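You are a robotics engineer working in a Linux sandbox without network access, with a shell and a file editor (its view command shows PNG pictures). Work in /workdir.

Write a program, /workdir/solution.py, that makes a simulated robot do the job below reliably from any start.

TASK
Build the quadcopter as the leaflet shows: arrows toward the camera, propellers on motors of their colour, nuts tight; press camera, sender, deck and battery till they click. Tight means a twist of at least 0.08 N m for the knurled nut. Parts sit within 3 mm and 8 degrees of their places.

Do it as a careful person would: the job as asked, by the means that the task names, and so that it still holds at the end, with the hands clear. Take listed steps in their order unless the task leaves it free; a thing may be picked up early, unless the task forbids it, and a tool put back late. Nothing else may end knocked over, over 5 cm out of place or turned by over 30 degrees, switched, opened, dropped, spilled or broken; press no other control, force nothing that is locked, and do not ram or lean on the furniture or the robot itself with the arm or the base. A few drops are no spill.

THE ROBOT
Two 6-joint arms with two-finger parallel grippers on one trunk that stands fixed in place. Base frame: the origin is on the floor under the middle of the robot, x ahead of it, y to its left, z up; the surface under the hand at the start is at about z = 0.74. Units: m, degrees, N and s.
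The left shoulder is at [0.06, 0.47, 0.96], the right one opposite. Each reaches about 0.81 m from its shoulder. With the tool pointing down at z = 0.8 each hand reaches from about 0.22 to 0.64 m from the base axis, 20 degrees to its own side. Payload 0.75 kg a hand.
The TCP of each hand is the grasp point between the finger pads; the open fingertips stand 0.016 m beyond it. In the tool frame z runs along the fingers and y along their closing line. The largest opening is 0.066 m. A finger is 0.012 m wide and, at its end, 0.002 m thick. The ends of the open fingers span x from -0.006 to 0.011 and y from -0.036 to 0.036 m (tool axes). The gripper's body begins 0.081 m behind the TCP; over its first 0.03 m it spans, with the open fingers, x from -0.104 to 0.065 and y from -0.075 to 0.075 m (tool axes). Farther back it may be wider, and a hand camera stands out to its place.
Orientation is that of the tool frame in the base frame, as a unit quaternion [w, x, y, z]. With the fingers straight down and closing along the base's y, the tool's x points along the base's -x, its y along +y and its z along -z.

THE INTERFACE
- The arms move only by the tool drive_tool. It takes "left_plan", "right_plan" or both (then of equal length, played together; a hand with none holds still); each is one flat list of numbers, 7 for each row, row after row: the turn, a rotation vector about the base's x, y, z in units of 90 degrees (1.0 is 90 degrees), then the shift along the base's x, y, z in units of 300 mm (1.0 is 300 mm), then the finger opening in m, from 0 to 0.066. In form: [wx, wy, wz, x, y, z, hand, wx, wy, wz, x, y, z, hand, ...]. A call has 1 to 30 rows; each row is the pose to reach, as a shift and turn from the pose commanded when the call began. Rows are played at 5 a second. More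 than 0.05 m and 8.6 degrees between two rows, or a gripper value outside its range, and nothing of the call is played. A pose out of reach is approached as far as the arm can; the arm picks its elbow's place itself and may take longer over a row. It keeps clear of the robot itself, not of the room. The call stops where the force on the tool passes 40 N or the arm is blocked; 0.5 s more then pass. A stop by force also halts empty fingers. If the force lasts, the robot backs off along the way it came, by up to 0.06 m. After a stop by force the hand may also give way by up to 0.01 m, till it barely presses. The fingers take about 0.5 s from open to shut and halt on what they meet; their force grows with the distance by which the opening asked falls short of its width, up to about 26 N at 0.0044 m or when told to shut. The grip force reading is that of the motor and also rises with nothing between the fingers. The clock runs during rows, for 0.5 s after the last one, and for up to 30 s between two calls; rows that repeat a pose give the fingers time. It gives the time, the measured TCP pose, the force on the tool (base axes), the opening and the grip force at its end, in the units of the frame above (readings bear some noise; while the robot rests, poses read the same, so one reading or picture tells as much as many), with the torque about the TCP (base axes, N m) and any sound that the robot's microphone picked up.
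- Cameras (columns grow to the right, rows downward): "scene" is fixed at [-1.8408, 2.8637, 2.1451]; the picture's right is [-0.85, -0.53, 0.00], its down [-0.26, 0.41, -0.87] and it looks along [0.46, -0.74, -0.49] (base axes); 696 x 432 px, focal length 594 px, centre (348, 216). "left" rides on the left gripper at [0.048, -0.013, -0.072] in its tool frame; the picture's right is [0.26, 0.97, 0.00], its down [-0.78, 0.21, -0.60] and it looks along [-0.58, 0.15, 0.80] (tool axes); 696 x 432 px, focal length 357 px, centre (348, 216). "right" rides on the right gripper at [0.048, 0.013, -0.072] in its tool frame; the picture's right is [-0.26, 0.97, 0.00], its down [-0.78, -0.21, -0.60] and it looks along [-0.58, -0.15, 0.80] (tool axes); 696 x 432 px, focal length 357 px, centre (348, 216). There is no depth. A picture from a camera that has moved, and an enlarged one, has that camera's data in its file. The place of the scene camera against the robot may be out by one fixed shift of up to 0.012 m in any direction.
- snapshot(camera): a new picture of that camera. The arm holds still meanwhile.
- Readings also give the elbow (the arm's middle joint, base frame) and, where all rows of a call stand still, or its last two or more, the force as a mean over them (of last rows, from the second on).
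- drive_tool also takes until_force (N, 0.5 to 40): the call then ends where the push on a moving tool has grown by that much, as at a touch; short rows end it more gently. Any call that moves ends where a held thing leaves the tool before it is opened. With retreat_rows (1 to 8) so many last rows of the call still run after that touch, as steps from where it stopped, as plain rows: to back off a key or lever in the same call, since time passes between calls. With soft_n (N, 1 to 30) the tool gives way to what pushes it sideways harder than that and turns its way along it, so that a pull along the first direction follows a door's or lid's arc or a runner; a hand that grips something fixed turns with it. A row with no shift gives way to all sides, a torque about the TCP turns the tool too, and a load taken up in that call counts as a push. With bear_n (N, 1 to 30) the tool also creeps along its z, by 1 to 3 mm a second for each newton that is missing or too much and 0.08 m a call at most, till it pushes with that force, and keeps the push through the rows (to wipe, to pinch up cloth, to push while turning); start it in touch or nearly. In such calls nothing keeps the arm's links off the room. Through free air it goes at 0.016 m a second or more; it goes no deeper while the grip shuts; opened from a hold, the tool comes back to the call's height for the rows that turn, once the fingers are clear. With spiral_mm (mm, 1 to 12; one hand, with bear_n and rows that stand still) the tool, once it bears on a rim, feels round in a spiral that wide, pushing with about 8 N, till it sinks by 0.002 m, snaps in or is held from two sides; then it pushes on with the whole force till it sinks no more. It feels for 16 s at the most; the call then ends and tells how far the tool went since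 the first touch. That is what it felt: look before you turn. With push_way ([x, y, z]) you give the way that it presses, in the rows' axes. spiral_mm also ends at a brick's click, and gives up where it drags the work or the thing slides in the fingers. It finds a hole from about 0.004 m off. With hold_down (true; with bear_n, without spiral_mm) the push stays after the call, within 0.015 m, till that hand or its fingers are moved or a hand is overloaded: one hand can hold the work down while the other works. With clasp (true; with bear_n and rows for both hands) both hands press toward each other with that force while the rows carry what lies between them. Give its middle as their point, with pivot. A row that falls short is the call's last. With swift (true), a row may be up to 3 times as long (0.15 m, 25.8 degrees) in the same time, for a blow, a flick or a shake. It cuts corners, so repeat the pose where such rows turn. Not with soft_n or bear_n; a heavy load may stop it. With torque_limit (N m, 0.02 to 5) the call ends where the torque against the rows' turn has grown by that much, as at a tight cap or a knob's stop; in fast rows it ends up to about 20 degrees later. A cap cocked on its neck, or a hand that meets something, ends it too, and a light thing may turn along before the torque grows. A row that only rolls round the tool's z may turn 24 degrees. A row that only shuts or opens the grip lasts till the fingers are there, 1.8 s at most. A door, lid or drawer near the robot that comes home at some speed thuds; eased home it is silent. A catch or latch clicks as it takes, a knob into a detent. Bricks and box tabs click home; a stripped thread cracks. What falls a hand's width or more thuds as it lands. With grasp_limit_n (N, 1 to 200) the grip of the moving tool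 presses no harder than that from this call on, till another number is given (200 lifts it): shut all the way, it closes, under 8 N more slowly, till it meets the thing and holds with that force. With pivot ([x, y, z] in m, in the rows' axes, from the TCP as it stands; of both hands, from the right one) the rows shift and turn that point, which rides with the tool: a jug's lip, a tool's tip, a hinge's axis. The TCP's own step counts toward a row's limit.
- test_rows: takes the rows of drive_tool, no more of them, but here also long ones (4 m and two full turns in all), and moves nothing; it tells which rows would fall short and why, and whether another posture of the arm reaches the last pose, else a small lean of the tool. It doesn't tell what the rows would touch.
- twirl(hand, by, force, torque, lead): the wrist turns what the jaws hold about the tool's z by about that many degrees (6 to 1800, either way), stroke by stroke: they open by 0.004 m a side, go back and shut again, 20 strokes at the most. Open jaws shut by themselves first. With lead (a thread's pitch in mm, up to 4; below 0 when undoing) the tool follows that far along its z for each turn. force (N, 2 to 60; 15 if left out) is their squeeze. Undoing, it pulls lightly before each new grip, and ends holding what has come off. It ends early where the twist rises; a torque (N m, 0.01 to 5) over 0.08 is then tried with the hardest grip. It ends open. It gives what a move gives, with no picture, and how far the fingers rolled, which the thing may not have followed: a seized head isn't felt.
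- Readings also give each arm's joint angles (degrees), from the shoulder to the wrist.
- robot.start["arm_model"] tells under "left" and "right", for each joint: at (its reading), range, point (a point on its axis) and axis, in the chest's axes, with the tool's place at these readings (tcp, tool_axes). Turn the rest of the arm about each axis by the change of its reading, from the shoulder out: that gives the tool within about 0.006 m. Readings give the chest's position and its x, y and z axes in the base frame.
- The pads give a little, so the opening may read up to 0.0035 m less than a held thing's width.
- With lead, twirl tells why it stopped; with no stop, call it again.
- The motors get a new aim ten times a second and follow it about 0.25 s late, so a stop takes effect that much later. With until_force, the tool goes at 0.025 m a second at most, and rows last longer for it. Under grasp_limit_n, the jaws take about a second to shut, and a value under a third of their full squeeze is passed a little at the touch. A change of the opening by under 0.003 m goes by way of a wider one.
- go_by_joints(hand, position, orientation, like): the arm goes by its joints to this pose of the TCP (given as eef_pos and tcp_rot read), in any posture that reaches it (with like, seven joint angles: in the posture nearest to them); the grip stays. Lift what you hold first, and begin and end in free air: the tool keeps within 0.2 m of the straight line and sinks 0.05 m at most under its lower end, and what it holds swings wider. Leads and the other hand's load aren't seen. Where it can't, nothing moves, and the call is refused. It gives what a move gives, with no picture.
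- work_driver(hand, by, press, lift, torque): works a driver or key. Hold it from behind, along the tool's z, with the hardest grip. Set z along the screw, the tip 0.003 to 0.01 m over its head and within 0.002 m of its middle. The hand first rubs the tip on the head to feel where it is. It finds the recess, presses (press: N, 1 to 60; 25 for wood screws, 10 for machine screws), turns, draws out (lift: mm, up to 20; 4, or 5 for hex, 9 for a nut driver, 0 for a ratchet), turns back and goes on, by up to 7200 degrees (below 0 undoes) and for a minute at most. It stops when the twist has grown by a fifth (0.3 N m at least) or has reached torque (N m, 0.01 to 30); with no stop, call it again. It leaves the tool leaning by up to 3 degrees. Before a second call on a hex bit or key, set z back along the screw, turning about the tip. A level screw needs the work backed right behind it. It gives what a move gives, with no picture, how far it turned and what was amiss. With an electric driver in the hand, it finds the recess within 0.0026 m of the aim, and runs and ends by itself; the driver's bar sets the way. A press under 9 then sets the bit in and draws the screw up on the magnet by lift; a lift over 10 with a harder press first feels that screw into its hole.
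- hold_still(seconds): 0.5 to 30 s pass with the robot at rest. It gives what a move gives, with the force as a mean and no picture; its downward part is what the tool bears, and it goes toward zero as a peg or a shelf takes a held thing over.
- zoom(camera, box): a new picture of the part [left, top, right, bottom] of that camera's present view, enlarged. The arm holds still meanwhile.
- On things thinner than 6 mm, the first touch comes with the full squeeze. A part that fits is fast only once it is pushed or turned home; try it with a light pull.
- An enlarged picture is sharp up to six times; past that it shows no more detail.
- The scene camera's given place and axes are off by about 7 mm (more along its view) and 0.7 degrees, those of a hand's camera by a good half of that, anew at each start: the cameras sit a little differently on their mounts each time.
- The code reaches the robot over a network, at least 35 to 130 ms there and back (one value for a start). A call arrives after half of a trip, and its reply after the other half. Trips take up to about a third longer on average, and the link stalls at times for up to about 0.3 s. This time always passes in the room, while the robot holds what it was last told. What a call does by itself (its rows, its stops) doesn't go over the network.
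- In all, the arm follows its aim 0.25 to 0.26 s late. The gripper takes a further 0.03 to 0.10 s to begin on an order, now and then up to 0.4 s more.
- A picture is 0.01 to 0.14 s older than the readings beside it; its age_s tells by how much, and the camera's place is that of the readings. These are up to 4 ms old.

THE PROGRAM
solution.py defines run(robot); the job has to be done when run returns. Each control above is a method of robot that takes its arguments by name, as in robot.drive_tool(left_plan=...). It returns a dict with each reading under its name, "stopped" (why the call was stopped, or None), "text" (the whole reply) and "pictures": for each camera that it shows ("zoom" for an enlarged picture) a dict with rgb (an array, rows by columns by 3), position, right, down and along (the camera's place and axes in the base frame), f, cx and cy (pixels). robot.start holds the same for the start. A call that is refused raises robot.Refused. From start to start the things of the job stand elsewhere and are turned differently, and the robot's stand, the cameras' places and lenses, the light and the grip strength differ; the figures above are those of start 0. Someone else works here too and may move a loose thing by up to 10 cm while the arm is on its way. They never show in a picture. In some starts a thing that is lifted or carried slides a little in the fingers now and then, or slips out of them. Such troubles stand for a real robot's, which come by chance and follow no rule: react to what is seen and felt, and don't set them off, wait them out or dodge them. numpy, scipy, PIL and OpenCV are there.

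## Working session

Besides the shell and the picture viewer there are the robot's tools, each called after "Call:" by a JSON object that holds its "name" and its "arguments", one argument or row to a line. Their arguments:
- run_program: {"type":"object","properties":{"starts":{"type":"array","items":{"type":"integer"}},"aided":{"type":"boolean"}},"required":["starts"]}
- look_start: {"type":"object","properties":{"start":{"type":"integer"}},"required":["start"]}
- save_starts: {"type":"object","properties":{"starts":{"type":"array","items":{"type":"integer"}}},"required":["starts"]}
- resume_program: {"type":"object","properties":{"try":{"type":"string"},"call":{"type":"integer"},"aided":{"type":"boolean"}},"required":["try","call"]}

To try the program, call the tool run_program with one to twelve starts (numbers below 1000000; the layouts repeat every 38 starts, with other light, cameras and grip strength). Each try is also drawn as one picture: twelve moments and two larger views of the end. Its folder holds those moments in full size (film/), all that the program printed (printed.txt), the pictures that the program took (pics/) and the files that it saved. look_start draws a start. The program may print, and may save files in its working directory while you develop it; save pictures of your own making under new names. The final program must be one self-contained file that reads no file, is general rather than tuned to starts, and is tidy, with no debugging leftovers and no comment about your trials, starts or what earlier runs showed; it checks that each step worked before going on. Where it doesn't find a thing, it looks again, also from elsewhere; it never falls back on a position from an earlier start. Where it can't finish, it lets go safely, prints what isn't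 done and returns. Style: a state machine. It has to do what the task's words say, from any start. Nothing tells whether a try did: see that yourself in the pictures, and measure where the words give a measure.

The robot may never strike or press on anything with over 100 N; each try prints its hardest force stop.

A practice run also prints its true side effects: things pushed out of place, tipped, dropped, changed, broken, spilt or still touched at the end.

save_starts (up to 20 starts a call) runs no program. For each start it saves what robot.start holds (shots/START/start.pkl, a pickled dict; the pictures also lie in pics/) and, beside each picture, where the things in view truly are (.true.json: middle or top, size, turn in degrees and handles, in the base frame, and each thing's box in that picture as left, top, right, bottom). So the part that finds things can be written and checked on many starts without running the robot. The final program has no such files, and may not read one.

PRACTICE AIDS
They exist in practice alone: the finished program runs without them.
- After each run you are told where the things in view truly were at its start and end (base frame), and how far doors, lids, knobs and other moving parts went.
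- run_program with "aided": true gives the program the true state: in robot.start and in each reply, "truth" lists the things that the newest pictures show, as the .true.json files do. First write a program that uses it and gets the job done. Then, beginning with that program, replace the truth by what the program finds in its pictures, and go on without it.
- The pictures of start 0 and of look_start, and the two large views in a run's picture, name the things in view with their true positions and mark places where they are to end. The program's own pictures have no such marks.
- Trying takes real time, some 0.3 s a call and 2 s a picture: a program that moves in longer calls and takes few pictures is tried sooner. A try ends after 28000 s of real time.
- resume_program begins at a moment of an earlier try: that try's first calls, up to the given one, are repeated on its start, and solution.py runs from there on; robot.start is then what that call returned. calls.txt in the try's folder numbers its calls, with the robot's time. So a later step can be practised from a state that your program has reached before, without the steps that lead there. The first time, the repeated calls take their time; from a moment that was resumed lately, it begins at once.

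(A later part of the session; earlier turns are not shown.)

```bash
cd /workdir; cat src/d_vision.py src/f_find.py
```

```text
# ---------------------------------------------------------------------------- pictures

WOOD_COLOUR = np.array([196.0, 150.0, 101.0])


def ramp(value, zero, one):
    return np.clip((value - zero) / (one - zero), 0, 1)


def colour_table():
    """How well each of 64 ** 3 white-balanced colours suits each material."""
    level = (np.arange(64, dtype=np.float32) * 4 + 2) / 255
    rgb = np.stack(np.meshgrid(level, level, level, indexing='ij'), -1).reshape(1, -1, 3)
    hue, sat, val = cv2.cvtColor(rgb, cv2.COLOR_RGB2HSV)[0].T

    def tint(low, high, soft, pale):
        off = np.abs(wrapped(hue - (low + high) / 2)) - (high - low) / 2
        return ramp(off, soft, 0) * ramp(sat, pale - 0.12, pale) * ramp(sat * val, 0.03, 0.08)

    plain = np.maximum(ramp(sat, 0.4, 0.25), ramp(val, 0.35, 0.2))
    return np.array([np.ones_like(hue), np.ones_like(hue), np.ones_like(hue),
                     plain * ramp(val, 0.95, 0.6), plain, plain * ramp(val, 0.2, 0.4),
                     tint(-14, 6, 6, 0.4), tint(9, 23, 5, 0.52), tint(44, 62, 6, 0.45),
                     tint(85, 150, 15, 0.3), tint(205, 238, 10, 0.38), tint(258, 335, 14, 0.3),
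                     np.maximum(tint(258, 335, 14, 0.14), tint(330, 364, 6, 0.35) * ramp(val, 0.62, 0.5)),
                     tint(26, 39, 5, 0.33)], np.float32)


SUITS = colour_table()


def suits(material, rgb):
    """How well colours suit a material, from 0 to 1."""
    level = rgb.astype(np.int32) >> 2
    return SUITS[material, level[..., 0] << 12 | level[..., 1] << 6 | level[..., 2]]


def white_balance(pictures):
    """Channel gains that give the table's wood its usual hue."""
    rgb = np.concatenate([p[::4, ::4].reshape(-1, 3) for p in pictures]).astype(np.float32)
    hue, sat, val = cv2.cvtColor(rgb[None] / 255, cv2.COLOR_RGB2HSV)[0].T
    wood = (hue > 20) & (hue < 44) & (sat > 0.3) & (val > 0.35) & (val < 0.97)
    if wood.sum() < 200:
        return np.ones(3)
    gain = np.median(WOOD_COLOUR / rgb[wood].clip(1) * rgb[wood, 1:2], axis=0)
    return gain / gain[1]


class View:
    """A hand camera's picture with that camera's pose (x right, y down, z along the view)."""

    def __init__(self, picture, gain, mount, tool, fingers=None):
        self.f, self.centre = picture['f'], np.array([picture['cx'], picture['cy']]) - 0.5
        self.rgb = cv2.convertScaleAbs(
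            cv2.GaussianBlur(picture['rgb'] * np.float32(gain), (0, 0), 0.7))
        self.size = np.array(self.rgb.shape[1::-1])
        self.mount, self.fingers = mount, fingers
        self.move(tool)

    def move(self, tool):
        self.tool, self.T = tool, tool @ self.mount
        self.eye = self.T[:3, 3]

    def project(self, points):
        local = (np.asarray(points, float) - self.eye) @ self.T[:3, :3]
        depth = np.maximum(local[..., 2], 1e-3)
        return self.centre + self.f * local[..., :2] / depth[..., None], depth

    def rays(self, pixels):
        flat = (np.asarray(pixels, float) - self.centre) / self.f
        return flat @ self.T[:3, :2].T + self.T[:3, 2]

    def on_plane(self, pixels, z):
        rays = self.rays(pixels)
        return self.eye + rays * (z - self.eye[2]) / np.minimum(rays[..., 2:], -1e-3)

    def inside(self, pixels, margin=4):
        return ((pixels > margin) & (pixels < self.size - 1 - margin)).all(-1)

    def clear(self, points):
        """Which points are in the picture and not behind the fingers."""
        pixels, depth = self.project(points)
        free = self.inside(pixels)
        if self.fingers:
            free[free] = self.fingers.cast(self.tool, self.eye, self.rays(pixels[free]))[0] > depth[free]
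        return free

    def at(self, pixels):
        """The colours of the nearest pixels."""
        whole = np.clip(np.rint(pixels), 0, self.size - 1).astype(np.int32)
        return self.rgb.reshape(-1, 3)[whole[..., 1] * self.size[0] + whole[..., 0]]


# ---------------------------------------------------------------------------- fitting shapes

def edge_worth(inner, outer, step, inner_colour, outer_colour):
    """How much a colour step looks like the edge between an inner and an outer material."""
    size = np.sqrt((step ** 2).sum(-1))
    worth = size ** 2 / (size ** 2 + 22.0 ** 2)
    worth = worth * (0.03 + suits(inner, inner_colour)) * (0.1 + 0.9 * suits(outer, outer_colour))
    worth *= 1 - 0.85 * ((inner >= RED) & (outer == ANY)) * suits(inner, outer_colour)
    brighter = ((inner == DARK) & (outer == ANY) | (outer == WHITE) & (inner != WHITE)
                | (inner == DARK) & (outer == GREY))
    darker = (inner == WHITE) & (outer != WHITE) & (outer != ANY)
    rise = step.sum(-1)
    return worth * np.where(brighter & (rise < 0) | darker & (rise > 0), 0.25, 1)


class Outline:
    """The edges of a shape that a view should show, with the materials on their two sides."""

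    def __init__(self, shape, T, view, others=(), most=900):
        self.view = view
        eye = apply(inv(T), view.eye)
        samples, solid = shape.edges(eye)
        facing = np.einsum('nkj,nj->nk', samples[:, 2:], eye - samples[:, 0]).max(1) > 0
        pixels, depth = view.project(apply(T, samples[:, 0]))
        index = np.flatnonzero(facing & view.inside(pixels))
        if len(index):
            share = min(view.f / np.median(depth[index]) / 1.5, 1.6 * most / len(index))
            index = index[(np.arange(len(index)) * share) % 1 < share]
        samples, solid, pixels, depth = samples[index], solid[index], pixels[index], depth[index]
        self.points, self.tangents = samples[:, 0], samples[:, 1]
        normal = self.place(T)[1]
        rays = view.rays(np.concatenate([pixels - 0.6 * normal, pixels + 0.6 * normal]))
        hit, which, material, face = shape.cast(T, view.eye, rays)
        for other, place in others:
            d, _, m, _ = other.cast(place, view.eye, rays)
            nearer = d < hit - 0.05
            hit[nearer], which[nearer], material[nearer] = d[nearer], -2, m[nearer]
        hit, which, material = hit.reshape(2, -1), which.reshape(2, -1), material.reshape(2, -1)
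        face = face.reshape(2, -1, 3)
        slack = 0.3 + 3.0 * depth / view.f
        own = (which == solid) & (np.abs(hit - depth) < 5 + slack)
        hidden = ((which != solid) & (hit < depth - slack)).any(0)
        flush = (material[0] == material[1]) & ((face[0] * face[1]).sum(1) > 0.9)
        keep = own.any(0) & ~hidden & ~flush & view.clear(apply(T, self.points))
        keep &= (material != DARK).any(0)
        self.index, self.solid, self.points = index[keep], solid[keep], self.points[keep]
        self.tangents = np.where(own[0, :, None], self.tangents, -self.tangents)[keep]
        self.inner, self.outer = np.where(own[0], material, material[::-1])[:, keep]
        lit = np.where(own[0], face @ T[2, :3], face[::-1] @ T[2, :3])[:, keep].clip(0)
        faint = (self.inner == self.outer) | (self.inner == METAL) | (self.inner == WHITE)
        contrast = np.where(self.inner == self.outer, np.abs(lit[0] - lit[1]), lit[0])
        self.weight = np.where(faint, 0.35 + 0.65 * contrast, 1.0)

    def place(self, T):
        """Pixels, outward normals and depths of the samples with the shape at T."""
        pixels, depth = self.view.project(apply(T, self.points))
        along = unit(self.view.project(apply(T, self.points + 0.05 * self.tangents))[0] - pixels)
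        return pixels, along[:, ::-1] * [1, -1], depth

    def scores(self, T, shifts, gap=2.0, most=160):
        """The mean edge worth for each shift of the outline in the picture."""
        some = slice(None, None, len(self.points) // most + 1)
        pixels, normal, _ = self.place(T)
        a = self.view.at((pixels - gap * normal)[some, None] + shifts)
        b = self.view.at((pixels + gap * normal)[some, None] + shifts)
        worth = edge_worth(self.inner[some, None], self.outer[some, None], np.float32(b) - a, a, b)
        return self.weight[some] @ worth / (self.weight[some].sum() + 3)

    def measure(self, T, reach):
        """Finds the candidate edges across each sample."""
        self.pixels, self.normal, _ = self.place(T)
        steps = np.arange(-reach - 2, reach + 3)
        line = self.pixels[:, None] + steps[:, None] * self.normal[:, None]
        along = (self.normal[:, ::-1] * [1, -1])[:, None]
        rgb = sum(np.float32(cv2.remap(self.view.rgb, np.float32(line + k * along), None,
                                       cv2.INTER_CUBIC, borderMode=cv2.BORDER_REPLICATE))
                  for k in (-1, 0, 1)) / 3
        colour = self.view.at(line)
        step = rgb[:, 2:] - rgb[:, :-2]
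        size = np.linalg.norm(step, axis=2)
        before, here, after = size[:, :-2], size[:, 1:-1], size[:, 2:]
        peak = (here >= before) & (here > after)
        self.offsets = steps[2:-2] + peak * 0.5 * (after - before) / np.maximum(
            2 * here - before - after, 1e-6)
        self.worth = peak * edge_worth(self.inner[:, None], self.outer[:, None], step[:, 1:-1],
                                       colour[:, :-4], colour[:, 4:])
        self.worth *= np.sqrt(here / (cv2.dilate(here, np.ones((1, 7))) + 1e-6))

    def residuals(self, T, width):
        """Distance to the likeliest edge, its weight and the Jacobian, for each sample."""
        world = apply(T, self.points)
        pixels, depth = self.view.project(world)
        miss = self.offsets - ((pixels - self.pixels) * self.normal).sum(1, keepdims=True)
        likely = self.worth * np.exp(-0.5 * (miss / width) ** 2)
        rows, best = np.arange(len(miss)), likely.argmax(1)
        slant = -((pixels - self.view.centre) * self.normal).sum(1) / self.view.f
        pull = np.c_[self.normal, slant] @ self.view.T[:3, :3].T * (self.view.f / depth)[:, None]
        jacobian = np.c_[np.radians(np.cross(world - T[:3, 3], pull)), pull]
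        return miss[rows, best], likely[rows, best] * self.weight, jacobian


class Fit:
    """A fitted pose, its covariance, the share of the expected edges found, and their number."""

    def __init__(self, T, cov, quality=0.0, support=0.0, outlines=()):
        self.T, self.cov, self.quality, self.support = T, cov, quality, support
        self.outlines = outlines


def refine(shape, T, views, prior, cov, others=(), rounds=((6, 3.0, 1.5), (3, 1.2, 0.8))):
    """Slides a shape (or one for each view) from T onto the edges, under a Gaussian prior."""
    stiffness = np.linalg.inv(cov)
    shapes = shape if isinstance(shape, list) else [shape] * len(views)
    result = Fit(T, cov)
    for reach, wide, narrow in rounds:
        outlines = [Outline(s, T, view, others) for s, view in zip(shapes, views)]
        outlines = [o for o in outlines if len(o.points) > 5]
        if not outlines:
            return Fit(T, cov)
        for outline in outlines:
            outline.measure(T, reach)
        for width in np.geomspace(wide, narrow, 6):
            miss, weight, J = map(np.concatenate, zip(*[o.residuals(T, width) for o in outlines]))
            trust = weight / width ** 2
            H = J.T @ (J * trust[:, None]) + stiffness
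            T = nudged(T, np.linalg.solve(H, J.T @ (trust * miss)
                                          + stiffness @ difference(prior, T)))
        expected = sum(o.weight.sum() for o in outlines)
        result = Fit(T, np.linalg.inv(H), weight.sum() / (expected + 3), weight.sum(), outlines)
    return result


def sweep(shape, guesses, view, cov, reach, others=()):
    """Shifts each guessed pose over the picture by up to reach mm; the best come first."""
    found = []
    for T in guesses:
        outline = Outline(shape, T, view, others, most=250)
        if len(outline.points) < 8:
            continue
        middle = apply(T, outline.points.mean(0))
        pixel, depth = view.project(middle)
        span = reach * view.f / depth
        pitch = max(2.0, span / 12)
        line = np.arange(-np.ceil(span / pitch), np.ceil(span / pitch) + 1) * pitch
        shifts = np.stack(np.meshgrid(line, line), -1).reshape(-1, 2)
        shifts = shifts[np.linalg.norm(shifts, axis=1) <= span + pitch]
        score = outline.scores(T, shifts, gap=0.5 + 0.75 * pitch)
        score *= 1 - 0.1 * (shifts ** 2).sum(1) / (span + pitch) ** 2
        J = (view.project(middle + np.eye(3))[0] - pixel).T
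        move = cov[3:, 3:] @ J.T @ np.linalg.solve(J @ cov[3:, 3:] @ J.T, shifts[score.argmax()])
        found.append((score.max(), shifted(T, move), T))
    return sorted(found, key=lambda item: -item[0])


def locate(shape, guesses, views, cov, reach, others=(), tries=2):
    """The best fit of a shape near any of the guessed poses."""
    best = Fit(guesses[0], cov)
    for _, T, guess in sweep(shape, guesses, views[0], cov, reach, others)[:tries]:
        fit = refine(shape, T, views, guess, cov, others)
        if fit.quality > best.quality:
            best = fit
    return best
# ---------------------------------------------------------------------------- finding things

class Blob:
    """A patch of one colour, measured as if it lay flat at height z."""

    def __init__(self, outline, z):
        middle, sides, _ = cv2.minAreaRect(np.float32(outline[:, :2]))
        self.middle = np.r_[middle, z]
        self.length, self.width = max(sides), min(sides)


def morph(image, operation, size):
    return cv2.morphologyEx(image, operation, np.ones((size, size), np.uint8))


def outlines(mask):
    contours = cv2.findContours(np.uint8(mask), cv2.RETR_EXTERNAL, cv2.CHAIN_APPROX_SIMPLE)[0]
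    return [contour[:, 0] for contour in contours]


def ring(inner, outer):
    radius = np.hypot(*np.mgrid[-int(outer):int(outer) + 1, -int(outer):int(outer) + 1])
    return np.uint8((radius >= inner) & (radius <= outer))


def ring_mean(image, inner, outer):
    return cv2.filter2D(np.float32(image), -1, ring(inner, outer) / ring(inner, outer).sum())


def spots(view, material, z):
    """Marks without a colour: a hole in an even grey ring, or a white block by a black lens."""
    half = int(1.4 * (view.eye[2] - z))
    corner = view.eye[:2] - half
    lens = np.array([[view.f, 0, view.centre[0]], [0, view.f, view.centre[1]], [0, 0, 1]])
    plane = lens @ view.T[:3, :3].T @ np.array([[1, 0, -half], [0, 1, -half], [0, 0, z - view.eye[2]]])
    rgb = cv2.warpPerspective(view.rgb, plane, (2 * half,) * 2,
                              flags=cv2.INTER_LINEAR | cv2.WARP_INVERSE_MAP)
    pale = cv2.min(rgb[..., 0], cv2.min(rgb[..., 1], rgb[..., 2]))
    if material == HOLE:
        low, high = cv2.erode(pale, ring(5, 6)), cv2.dilate(pale, ring(5, 6))
        mask = (pale < np.float32(0.8) * low) & (low > np.float32(0.8) * high) & (low > 45)
        mask &= ring_mean(morph(pale, cv2.MORPH_GRADIENT, 3) > 10, 7.8, 8.8) > 0.55
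        mask &= ring_mean(suits(GREY, rgb), 4, 7) > 0.5
    else:
        low = cv2.erode(pale, ring(0, 5))
        mask = (low > np.float32(1.06) * cv2.dilate(low, ring(16, 18))) & (suits(WHITE, rgb) > 0.5)
        mask &= cv2.erode(cv2.blur(rgb[..., 0], (5, 5)), ring(12, 16)) < np.float32(0.42) * low
    return [Blob(outline + corner, z) for outline in outlines(morph(np.uint8(mask), cv2.MORPH_DILATE, 3))]


def blobs(view, material, z, close=5):
    if material in (HOLE, WHITE):
        found = spots(view, material, z)
    else:
        mask = morph(np.uint8(suits(material, view.rgb) > 0.5), cv2.MORPH_OPEN, 2)
        found = [Blob(view.on_plane(outline, z), z)
                 for outline in outlines(morph(mask, cv2.MORPH_CLOSE, close))
                 if cv2.contourArea(outline) > 12]
    return [b for b in found if 180 < b.middle[0] < 850 and abs(b.middle[1]) < 750]


def marks(kind, views):
    """The points where the sight lines to a kind's colour patches meet, likeliest first."""
    z = TABLE + 8 + kind.mark[2]
    lines = [(i, view.eye, b.middle) for i, view in enumerate(views)
             for b in blobs(view, kind.colour, z) if kind.sizes[0] < b.length < kind.sizes[1]
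             and unit(view.eye - b.middle)[2] > 0.55]
    if not lines:
        return
    source, eyes, middles = map(np.array, zip(*lines))
    levels = TABLE + np.arange(2.0, 70, 2)
    points = eyes + (middles - eyes) * ((levels[:, None] - eyes[:, 2]) / (z - eyes[:, 2]))[..., None]
    radius = 2.5 + 0.1 * kind.sizes[1]
    votes = np.outer(0.2 - np.abs(levels - z) / 500, np.ones(len(lines)))
    for level, vote in zip(points, votes):
        a, b = cKDTree(level).query_pairs(radius, output_type='ndarray').T
        worth = (1 - np.linalg.norm(level[a] - level[b], axis=1) / radius) * (source[a] != source[b])
        np.add.at(vote, np.r_[a, b], np.r_[worth, worth])
    while votes.any():
        level, line = np.unravel_index(votes.argmax(), votes.shape)
        members = np.linalg.norm(points[level] - points[level, line], axis=1) < radius
        votes[:, members] = 0
        yield np.median(points[level, members], axis=0)


def best_views(views, point, radius, count):
    """The views that show the surroundings of a point best. Straight from above, things glare."""
    around = point + radius * np.array([(0, 0, 0), *[(0.6 * i, 0.6 * j, 0) for i, j in CORNERS]])
    worth = [view.clear(around).mean() ** 2 * (1 - 2 * abs(unit(view.eye - point)[2] - 0.9))
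             for view in views]
    return [views[i] for i in np.argsort(worth)[::-1][:count] if worth[i] > 0.1]


def agreement(shape, poses, views):
    """For each of some poses that fill the same room, how many pixels have the right colour."""
    total = np.zeros(len(poses))
    for view in views:
        pixels = view.project(apply(poses[0], shape.corners))[0]
        grid = np.stack(np.meshgrid(*np.linspace(pixels.min(0), pixels.max(0), 50).T), -1)
        grid = grid[view.clear(view.on_plane(grid, poses[0][2, 3]))]
        materials = np.array([shape.cast(T, view.eye, view.rays(grid))[2] for T in poses])
        telling = (materials > METAL).all(0)
        total += suits(materials[:, telling], view.at(grid[telling])).sum(1)
    return total


def fit_part(kind, point, views):
    """The best fit of a part, lying in any way, whose mark is at this point."""
    views = best_views(views, point, kind.shape.radius, 8)
    best, cov = Fit(pose(point), None), spread(kind.lean, 10, 4, 4)
    for rest in kind.rests if views else ():
        upright = rest[2, 2] > 0.5
        guesses = [pose(point - R @ kind.mark - 9 * UP * (kind.colour == WHITE), R)
                   for R in kind.turns(rest, 12)]
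        for _, T, guess in sweep(kind.shape, guesses, views[0], cov, 5)[:2 + 2 * upright]:
            fit = refine(kind.shape, T, views[:4], guess, cov, rounds=((9, 5, 2), (4, 2, 1.2)))
            if fit.quality > best.quality + 0.03 * (not upright and tilt_of(best.T) < 45):
                best = fit
    if kind.twins and best.quality:
        poses = [best.T @ pose(R=rz(yaw)) for yaw in (0, *kind.twins)]
        best.T = poses[agreement(kind.shape, poses, views).argmax()]
    return best


def fit_points(view, T, points, pixels, cov):
    """The pose near T that puts points of a shape on their pixels, and its misfit."""
    prior, stiffness = T, np.linalg.inv(cov)
    for _ in range(4):
        here = view.project(apply(T, points))[0].ravel()
        J = np.array([view.project(apply(nudged(T, 0.01 * step), points))[0].ravel() - here
                      for step in np.eye(6)]).T / 0.01 / 1.5
        miss, back = (np.ravel(pixels) - here) / 1.5, difference(prior, T)
        T = nudged(T, np.linalg.solve(J.T @ J + stiffness, J.T @ miss + stiffness @ back))
    return T, miss @ miss + back @ stiffness @ back


def find_frame(view, cov):
    """The bare frame's fit and kind, from its motors. Its front is where the orange cradle is."""
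    motors = [(b.middle, colour) for colour in (BLUE, GREEN)
              for b in blobs(view, colour, TABLE + MOTOR_TOP - 1)
              if 20 < b.width < 45 and b.length < 1.45 * b.width]
    cradles = [b.middle for b in blobs(view, ORANGE, TABLE + 15, 9) if 12 < b.length < 45]
    points = np.array([(x, y, MOTOR_TOP - 1) for x, y in MOTORS] + [(0, -64, 15)])
    guesses = {}
    for (a, _), (b, _) in itertools.combinations(motors, 2):
        for i, j in itertools.permutations(range(4), 2):
            if abs(norm(b - a) / norm(points[j] - points[i]) - 1) > 0.2:
                continue
            R = swing(points[j] - points[i], b - a)
            T = pose((a + b - R @ (points[i] + points[j])) / 2, R)
            places = apply(T, points)
            match = tuple((k, n) for k in range(4) for n, (p, _) in enumerate(motors)
                          if norm(p - places[k]) < 28)
            swapped = {motors[n][1] != MOTOR_COLOURS[k] for k, n in match}
            if len(swapped) == 1 and any(norm(cradle - places[4]) < 25 for cradle in cradles):
                pixels = view.project([motors[n][0] for _, n in match])[0]
                T, misfit = fit_points(view, T, points[[k for k, _ in match]], pixels, cov)
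                guesses[match] = misfit - 30 * len(match), T, FRAMES[swapped.pop()]
    best = Fit(np.eye(4), cov), None
    for _, T, kind in sorted(guesses.values(), key=lambda guess: guess[0])[:2]:
        fit = refine(kind.shape, T, [view], T, cov, rounds=((10, 6, 3), (6, 3, 1.5), (3, 1.2, 0.8)))
        if fit.quality > best[0].quality:
            best = fit, kind
    return best


def find_mount(hand, picture):
    """The camera's true pose in the tool frame, from the outline of the open fingers."""
    fingers = Shape(finger_solids(OPEN, 0, 40, True) + finger_solids(OPEN, -0.01))
    view = View(picture, white_balance([picture['rgb']]), nominal_mount(hand), pose())
    cov = spread(0.3, 0.3, 4, 4)
    guess = sweep(fingers, [pose(view.T[:3, 2] * d) for d in (-6, 0, 6)], view, cov, 10)[0][1]
    fit = refine(fingers, guess, [view], pose(), cov,
                 rounds=((14, 7, 3), (6, 3, 1.5), (3, 1.2, 0.8)))
    return inv(fit.T) @ view.T
```

```bash
cd /workdir; cat src/e_arm.py src/g_calib.py src/h_room.py
```

```text
# ---------------------------------------------------------------------------- one arm

COMPLIANCE = np.array([0.12, 0.141, 0.107, 0.7, 0.45, 0.7])


class Trouble(Exception):
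    """Something didn't go as planned."""


class Arm:
    """Drives one arm by its joints, against their sag, friction and zero offsets."""

    def __init__(self, robot, hand):
        self.robot, self.hand = robot, hand
        self.offsets, self.mount, self.gain = np.zeros(6), nominal_mount(hand), np.ones(3)
        self.bias = np.zeros(6)
        self.opening, self.sounds, self.aim_known = OPEN, '', False
        self.read(robot.start)
        self.aim = self.q.copy()

    def read(self, reply):
        hand = self.hand
        q = np.array(reply[hand + '_joint angles'])[[0, 1, 3, 4, 5, 6]] * JOINT_SIGN[hand]
        place = forward(hand, q)[:3, 3]
        J = jacobian(hand, q, place)[3:]
        miss = 1e3 * np.array(reply[hand + '_eef_pos']) - place
        self.q = q + J.T @ np.linalg.solve(J @ J.T + 12 * np.eye(3), miss)
        self.width = 1e3 * reply[hand + '_width']
        self.force = np.array(reply[hand + '_contact_force'])
        self.torque = np.array(reply[hand + '_wrist_torque'])
        self.stopped = reply['stopped'] or ''
        self.sounds += str(reply.get('heard') or '')

    @property
    def tool(self):
        return forward(self.hand, self.q + self.offsets)

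    def joints_for(self, T):
        return inverse(self.hand, T) - self.offsets

    def reaches(self, T, bend=24.0):
        """Whether a pose, or each of a stack, is within reach with room to spare."""
        q = self.joints_for(T)
        return ((q > JOINT_LOW) & (q < JOINT_HIGH)).all(-1) & (q[..., 2] > bend)

    def aim_for(self, q, step):
        """The aim that brings the joints to q by this step."""
        sag, band = slack(self.hand, q)
        return q - sag - self.bias + band * np.clip(step / [0.1, 0.15, 0.4, 0.2, 0.2, 0.4], -1, 1)

    def play(self, aims, openings=None, **options):
        """Plays joint aims as rows; False if the call was stopped."""
        openings = [self.opening] * len(aims) if openings is None else openings
        for first in range(0, len(aims), 30):
            start, rows = forward(self.hand, self.aim), []
            for aim, opening in list(zip(aims, openings))[first:first + 30]:
                step = difference(forward(self.hand, aim), start)
                rows += [*step[:3] / 90, *step[3:] / 300, min(opening, OPEN) / 1e3]
                self.aim, self.opening = aim, opening
            self.read(self.robot.drive_tool(**{self.hand + '_plan': [float(v) for v in rows]},
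                                            **options))
            if self.stopped:
                self.aim, self.aim_known = self.aim_for(self.q, np.zeros(6)), False
                return False
        return True

    def steps(self, a, b, least=1):
        """Aims from a to b, each within one row's reach of the last."""
        for count in itertools.count(least):
            aims = np.linspace(a, b, count + 1)
            poses = [forward(self.hand, aim) for aim in aims]
            gaps = np.array([difference(*pair) for pair in zip(poses, poses[1:])]).reshape(-1, 2, 3)
            if (np.linalg.norm(gaps, axis=2) < [8.2, 47]).all() and np.abs(b - a).max() < 20 * count:
                return list(aims[1:])

    def follow(self, poses, pace=40.0, opening=None, free=True):
        """Goes through tool poses at pace mm a row. A free move also teaches the joints' bias."""
        aims, last = [self.aim], self.q
        for q in self.joints_for(np.array(poses)):
            if not (np.abs(q) < 174).all():
                raise Trouble('a pose is out of reach')
            shift = norm(forward(self.hand, q)[:3, 3] - forward(self.hand, last)[:3, 3])
            aims += self.steps(aims[-1], self.aim_for(q, q - last), 1 + int(shift / pace))
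            last = q
        if not self.play(aims[1:], None if opening is None else [opening] * len(aims)):
            raise Trouble(self.stopped)
        if free:
            self.bias = self.bias + (0.3 if shift < 30 else 0.1) * np.clip(self.q - last, -0.6, 0.6)

    def line(self, T, pace=40.0, **options):
        start = self.tool
        way = difference(T, start)
        count = 1 + int(norm(way[3:]) / 25)
        self.follow([nudged(start, way * (k + 1) / count) for k in range(count)], pace, **options)

    def settle(self, T, pace=8.0, **options):
        """Goes straight to a pose and corrects what is left."""
        for _ in range(3):
            self.line(T, pace, **options)
            if not 0.9 < norm(difference(T, self.tool)[3:]) < 5:
                break

    def roll(self, angle, opening, **options):
        """Sets the fingers, then turns the last joint alone to an angle."""
        aims = np.linspace(self.aim, [*self.aim[:5], angle], 2 + int(abs(angle - self.aim[5]) / 23))
        aims = list(aims[int(opening == self.opening):])
        self.play(aims, [opening] * len(aims), **options)

    def twist(self):
        """The torque against a rising last joint."""
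        return -self.torque @ self.tool[:3, 2]

    def bearing(self, force, point, slide, before=np.zeros(3)):
        """The aim that presses a point straight down from here, while the wrist alone turns it
        by slide[0] degrees and shifts it by slide[1:], coming from the slide before."""
        J = jacobian(self.hand, self.q + self.offsets, point)
        wrist = np.linalg.solve(J[2:5, 3:].T @ J[2:5, 3:] + 0.03 * np.eye(3), J[2:5, 3:].T)
        aim = self.aim_for(self.q + np.r_[0, 0, 0, wrist @ slide],
                           np.r_[0, 0.15 * force, 0, wrist @ (slide - before)])
        return aim - force * np.degrees(J[5]) / 1e3 * COMPLIANCE

    def bear(self, force, point, slide=np.zeros(3), rows=1):
        if not self.play(self.steps(self.aim, self.bearing(force, point, slide), rows)):
            raise Trouble(self.stopped)

    def tap(self, force, point, slides):
        """Eases a point, slides it and presses it down again, once for each slide."""
        aims = [self.bearing(push, point, slide, before)
                for before, slide in zip([np.zeros(3), *slides], slides)
                for push in (-0.4, -0.4, force, force)]
        if not self.play(aims):
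            raise Trouble(self.stopped)

    def jump(self, T):
        """Goes to a pose in free air by the robot's own joint move, which also resets the aim."""
        q = self.joints_for(T)
        self.bias = np.zeros(6)
        aim = self.aim_for(q, q - self.q)
        T = forward(self.hand, aim)
        turned = np.roll(Rotation.from_matrix(T[:3, :3]).as_quat(), 1)
        self.read(self.robot.go_by_joints(hand=self.hand, position=(T[:3, 3] / 1e3).tolist(),
                                          orientation=turned.tolist()))
        self.aim, self.aim_known = aim, not self.stopped

    def look(self):
        reply = self.robot.snapshot(camera=self.hand)
        self.sounds += str(reply.get('heard') or '')
        view = View(reply['pictures'][self.hand], self.gain, self.mount, self.tool,
                    Shape(finger_solids(self.width, 0.8)))
        view.arm, view.q = self, self.q
        return view

    def grip(self, opening):
        self.play([self.aim], [opening])
# ---------------------------------------------------------------------------- calibration

class Calibration:
    """Finds the joints' zero offsets that make all sightings of the frame agree."""

    STIFFNESS = np.r_[np.tile([1.0, 1, 1, 2.5, 2.5, 2.5], 2) ** -2, np.full(3, 1e-6)]

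    def __init__(self, arms):
        self.arms, self.sightings, self.place, self.trusts = arms, [], None, []

    def add(self, view, fit):
        if self.place is None:
            self.place = on_table(fit.T)
        weight = np.linalg.cholesky(np.linalg.inv(4 * fit.cov + spread(0.15, 0.15, 0.35, 0.35))).T
        self.sightings.append((view.arm, view.q, inv(view.tool) @ fit.T, weight))
        for tolerance in (1e3, 1e3, 30, 10, 5, 5):
            self.improve(tolerance)

    def improve(self, tolerance):
        """One robust least-squares step on the offsets and the frame's place."""
        H, self.trusts = np.diag(self.STIFFNESS), []
        pull = -self.STIFFNESS * np.r_[self.arms[0].offsets, self.arms[1].offsets, 0, 0, 0]
        for arm, q, seen, weight in self.sightings:
            T, first = forward(arm.hand, q + arm.offsets) @ seen, 6 * self.arms.index(arm)
            J = np.zeros((6, 15))
            J[:, first:first + 6] = jacobian(arm.hand, q + arm.offsets, T[:3, 3])
            J[2:5, 12:] = -np.eye(3)
            J, miss = weight @ J, weight @ difference(self.place, T)
            self.trusts.append(1 / (1 + miss @ miss / tolerance ** 2))
            H, pull = H + self.trusts[-1] * J.T @ J, pull + self.trusts[-1] * J.T @ miss
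        step = np.linalg.solve(H, pull)
        for arm, change in zip(self.arms, step[:12].reshape(2, 6)):
            arm.offsets = arm.offsets + change
        self.place = nudged(self.place, np.r_[0, 0, step[12:], 0])
# ---------------------------------------------------------------------------- the table

MAP_CORNER, MAP_SIZE, COARSE = np.array([100.0, -760.0]), np.array([760, 1520]), 4


def coarse_cells():
    cells = np.stack(np.meshgrid(*map(np.arange, MAP_SIZE // COARSE), indexing='ij'), -1)
    return np.dstack([MAP_CORNER + COARSE * (cells + 0.5), np.full(cells.shape[:2], TABLE)])


def table_survey(views):
    """For each cell of the table, the share of its views that show wood, and a step along x."""
    points = coarse_cells()
    seen, wood, step = np.zeros((3, *points.shape[:2]), np.float32)
    for view in views:
        free = view.clear(points) & (unit(view.eye - points)[..., 2] > 0.5)
        here, nearer, farther = (view.at(view.project(points[free] + [x, 0, 0])[0])
                                 for x in (0, -3, 3))
        seen[free] += 1
        wood[free] += suits(WOOD, here)
        step[free] += suits(WOOD, farther) * ramp(
            np.linalg.norm(np.float32(farther) - nearer, axis=1), 8, 25)
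    return np.where(seen, wood / seen.clip(1), 0.5), step / seen.clip(1)


def find_trays(views, wood_share):
    """The poses of the left and the right tray, as rectangles of grey within wood."""
    cells = COARSE * np.stack(np.meshgrid(*[np.arange(-54, 55)] * 2, indexing='ij'), -1)
    best, best_yaw = np.zeros((2, *wood_share.shape))
    for yaw in np.arange(-180, 0, 2.0):
        beyond = (np.abs(cells @ rz(yaw)[:2, :2]) - TRAY).max(-1)
        border = np.float32(np.sign(beyond) * (np.abs(beyond) < 20))
        score = cv2.filter2D(wood_share - 0.5, -1, border / np.abs(border).sum(),
                             borderType=cv2.BORDER_CONSTANT)
        best_yaw[score > best] = yaw
        best = np.maximum(best, score)
    trays, cov = [], spread(0.05, 3, 6, 0.3)
    for _ in HANDS:
        i, j = np.unravel_index(best.argmax(), best.shape)
        best[:, max(0, j - 60):j + 60] = 0
        T = pose([*MAP_CORNER + COARSE * np.array([i + 0.5, j + 0.5]), TABLE], rz(best_yaw[i, j]))
        near = sorted(views, key=lambda view: -view.inside(
            view.project(apply(T, RIM.corners))[0]).mean())
        trays.append(refine(TRAY_OUTLINE, T, near[:4], T, cov).T)
    return sorted(trays, key=lambda T: -T[1, 3])


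def likeliest_place(frame, views):
    """Where the colours of the motors say that the frame has got to, turned by 75 degrees at most."""
    cells = coarse_cells() + MOTOR_TOP * UP
    seen = [(view.clear(cells), view.at(view.project(cells)[0])) for view in views]
    shares = {colour: np.sqrt(ring_mean(sum(free * suits(colour, rgb) for free, rgb in seen)
                                        / (0.5 + sum(free for free, _ in seen)), 0, 3.5).clip(0))
              for colour in (BLUE, GREEN)}
    best = 0, frame.T
    for yaw in yaw_of(frame.T) + np.arange(-75, 76, 3):
        score = sum(np.roll(shares[colour], np.rint(-rz(yaw)[:2, :2] @ motor / COARSE).astype(int), (0, 1))
                    for motor, colour in zip(MOTORS, motor_colours(frame.kind)))
        if score.max() > best[0]:
            best = score.max(), pose(cells.reshape(-1, 3)[score.argmax()], rz(yaw))
    return on_table(best[1])


def find_table_edge(step_share, trays):
    """The table's near edge as x at y = 0 and its slope. It is at least as near as the trays."""
    limit = min(apply(T, RIM.corners)[:, 0].min() for T in trays)
    y = np.arange(-500, 500, COARSE)
    best = 0.35, limit, 0.0
    for x, slope in itertools.product(np.arange(limit - 150, limit, 2), np.arange(-0.1, 0.1, 0.005)):
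        i, j = ((np.c_[x + slope * y, y] - MAP_CORNER) // COARSE).astype(int).clip(0).T
        best = max(best, (step_share[i, j].mean(), x, slope))
    return best[1:]


class Thing:
    """A part, the frame or a tray, where it was last seen. A mounted part rides on the frame."""

    def __init__(self, shape, T, kind=None):
        self.shape, self.T, self.kind, self.seat = shape, T, kind, None

    @property
    def middle(self):
        return apply(self.T, self.shape.middle)

    def distance(self, point):
        local = apply(inv(self.T), [point])
        if norm(local - self.shape.middle) > self.shape.radius + 20:
            return np.inf
        return min(solid.distance(local)[0] for solid in self.shape.solids)


class Heights:
    """A map of how high things stand above the table, one cell to a millimetre."""

    def __init__(self, ground, things=()):
        self.cells, self.grown = ground.copy(), {}
        for thing in things:
            for solid in thing.shape.solids:
                corners = apply(thing.T, solid.corners)
                outline = np.int32(corners[:, :2] - MAP_CORNER).clip(0, MAP_SIZE - 1)
                (x0, y0), (x1, y1) = outline.min(0), outline.max(0) + 1
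                patch = np.zeros((x1 - x0, y1 - y0), np.uint8)
                cv2.fillConvexPoly(patch, cv2.convexHull(np.int32(outline[:, ::-1] - [y0, x0])),
                                   float(corners[:, 2].max() - TABLE))
                self.cells[x0:x1, y0:y1] = np.maximum(self.cells[x0:x1, y0:y1], patch)

    def under(self, points, margin=0):
        """The z of the highest thing within a margin round each point."""
        if margin not in self.grown:
            disc = cv2.getStructuringElement(cv2.MORPH_ELLIPSE, (2 * margin + 1,) * 2)
            self.grown[margin] = cv2.dilate(self.cells, disc)
        return TABLE + on_map(self.grown[margin], points)

    def clearance(self, points, margin):
        return (points[..., 2] - self.under(points, margin)).min(-1)


def on_map(cells, points):
    index = (points[..., :2] - MAP_CORNER).astype(np.int32).clip(0, MAP_SIZE - 1)
    return cells[index[..., 0], index[..., 1]]


class Room:
    """The table and what stands on it. Until it is surveyed, it is taken to be crowded."""

    def __init__(self):
        self.frame, self.trays, self.parts = None, [], []
        x = coarse_cells()[..., 0]
        self.set_ground(np.maximum(75, 1.6 * (x - 570)), x < 0)

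    def set_ground(self, heights, bare):
        """Takes the coarse maps of things that aren't of the kit, and of the bare table."""
        x, y, _ = coarse_cells().transpose(2, 0, 1)
        robot = np.maximum(98 * (x < 200), 255 * (np.hypot(x - 60, np.abs(y) - 470) < 100))
        self.ground, self.bare = (
            np.uint8(cells).repeat(COARSE, 0).repeat(COARSE, 1)
            for cells in (np.maximum(heights, robot).clip(0, 255), bare))

    def survey(self, views):
        """Maps the trays, the table's edge and other things: the wide one is the leaning leaflet."""
        wood, step = table_survey(views)
        left, right = find_trays(views, wood)
        self.trays = [Thing(RIM, left), Thing(RIM, right), Thing(ELECTRONICS_RESTS, left)]
        cells = coarse_cells()
        edge, slope = find_table_edge(step, (left, right))
        table = cells[..., 0] > edge + slope * cells[..., 1]
        kit = Heights(0 * self.ground, self.trays + [self.frame]).under(cells, 4) > TABLE
        others = morph(morph(np.uint8((wood < 0.4) & table & ~kit), cv2.MORPH_CLOSE, 2),
                       cv2.MORPH_OPEN, 17)
        count, labels, boxes, _ = cv2.connectedComponentsWithStats(others)
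        heights = np.zeros(wood.shape)
        for label in range(1, count):
            region = morph(np.uint8(labels == label), cv2.MORPH_DILATE, 5) & (wood < 0.4) & ~kit
            if boxes[label, cv2.CC_STAT_WIDTH] * COARSE > 360:
                heights += 1.5 * COARSE * np.maximum.accumulate(region, axis=0).cumsum(0)
            else:
                heights += 76 * region
        self.set_ground(heights, table & (heights == 0) & (np.abs(cells[..., 1]) < 600))

    def things(self):
        return self.trays + self.parts + [self.frame] * (self.frame is not None)

    def assembly(self):
        return [self.frame] + [part for part in self.parts if part.seat is not None]

    def loose(self, kind=None):
        return [part for part in self.parts if part.seat is None and kind in (None, part.kind)]

    def with_riders(self, thing):
        return self.assembly() if thing is self.frame else [thing]

    def points_of(self, thing):
        """Points on a thing and on what rides on it, in its own axes."""
        return np.concatenate([apply(inv(thing.T) @ rider.T, rider.shape.points)
                               for rider in self.with_riders(thing)])

    def put(self, thing, T):
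        thing.T = T
        for rider in self.with_riders(thing)[1:]:
            rider.T = T @ rider.seat

    def around(self, thing):
        """The shapes and poses of what may hide a thing."""
        return [(other.shape, other.T) for other in self.things() if other is not thing
                and norm(other.middle - thing.middle) < other.shape.radius + thing.shape.radius + 30]

    def floor(self, points):
        """The z of the table or of a tray's floor under each point."""
        inside = [(np.abs(apply(inv(tray.T), points)[..., :2]) < TRAY).all(-1) for tray in self.trays]
        return TABLE + 4.0 * np.any(inside, axis=0)

    def expected(self, thing, reach):
        """The pose at which to look for a thing and its covariance. Low things stand on the floor."""
        if thing is self.frame:
            return on_table(thing.T), spread(0.3, 0.5 + reach / 3, reach, 0.8)
        lift = apply(thing.T, thing.shape.corners)[:, 2].min() - self.floor(thing.middle)
        if lift < 3.5 and thing.kind.lean < 1:
            return raised(thing.T, -0.3 - lift), spread(0.4, 8, 10, 0.25)
        return thing.T, spread(thing.kind.lean + 0.3, 8, 10, 2)

    def see_trays(self, view):
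        """Corrects the places of the trays, which slide easily."""
        for tray in self.trays[:2]:
            fit = refine(TRAY_OUTLINE, tray.T, [view], tray.T, spread(0.02, 0.5, 2, 0.1),
                         self.around(tray), rounds=((12, 6, 2), (3, 1.2, 0.8)))
            if fit.quality > 0.4 and fit.support > 60:
                tray.T = on_table(fit.T)
        self.trays[2].T = self.trays[0].T

    def heights(self, without=()):
        return Heights(self.ground, [thing for thing in self.things() if thing not in without])

    def missing(self, kind):
        return KIT[kind] - sum(part.kind is kind for part in self.parts)

    def find_parts(self, views):
        """Adds the parts of the kit that these views show and that aren't known yet."""
        for kind in filter(self.missing, KIT):
            found, heights, tries = {}, self.heights(), 20
            for point in marks(kind, views):
                sure = [thing for thing, quality in found.items() if quality > kind.quality + 0.15]
                if len(sure) >= self.missing(kind) or not tries:
                    break
                known = self.parts + [self.frame] + sure
                if not on_map(self.bare, point) or any(t.distance(point) < 3 for t in known):
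                    continue
                fit, tries = fit_part(kind, point, views), tries - 1
                thing, corners = Thing(kind.shape, fit.T, kind), apply(fit.T, kind.shape.corners)
                rests = TABLE - 10 < corners[:, 2].min() < heights.under(corners, 8).max() + 17
                same = [t for t in found if norm((t.middle - thing.middle)[:2]) < 9.5]
                if rests and all(t.distance(thing.middle) > 2 for t in known) and all(
                        found[t] < fit.quality for t in same):
                    found = {t: quality for t, quality in found.items() if t not in same}
                    found[thing] = fit.quality
            best = sorted(found, key=found.get, reverse=True)
            for thing in best[:self.missing(kind)]:
                if found[thing] > kind.quality:
                    sunk = self.floor(thing.middle) - apply(thing.T, kind.shape.corners)[:, 2].min()
                    thing.T = raised(thing.T, max(sunk, 0))
                    self.parts.append(thing)
```

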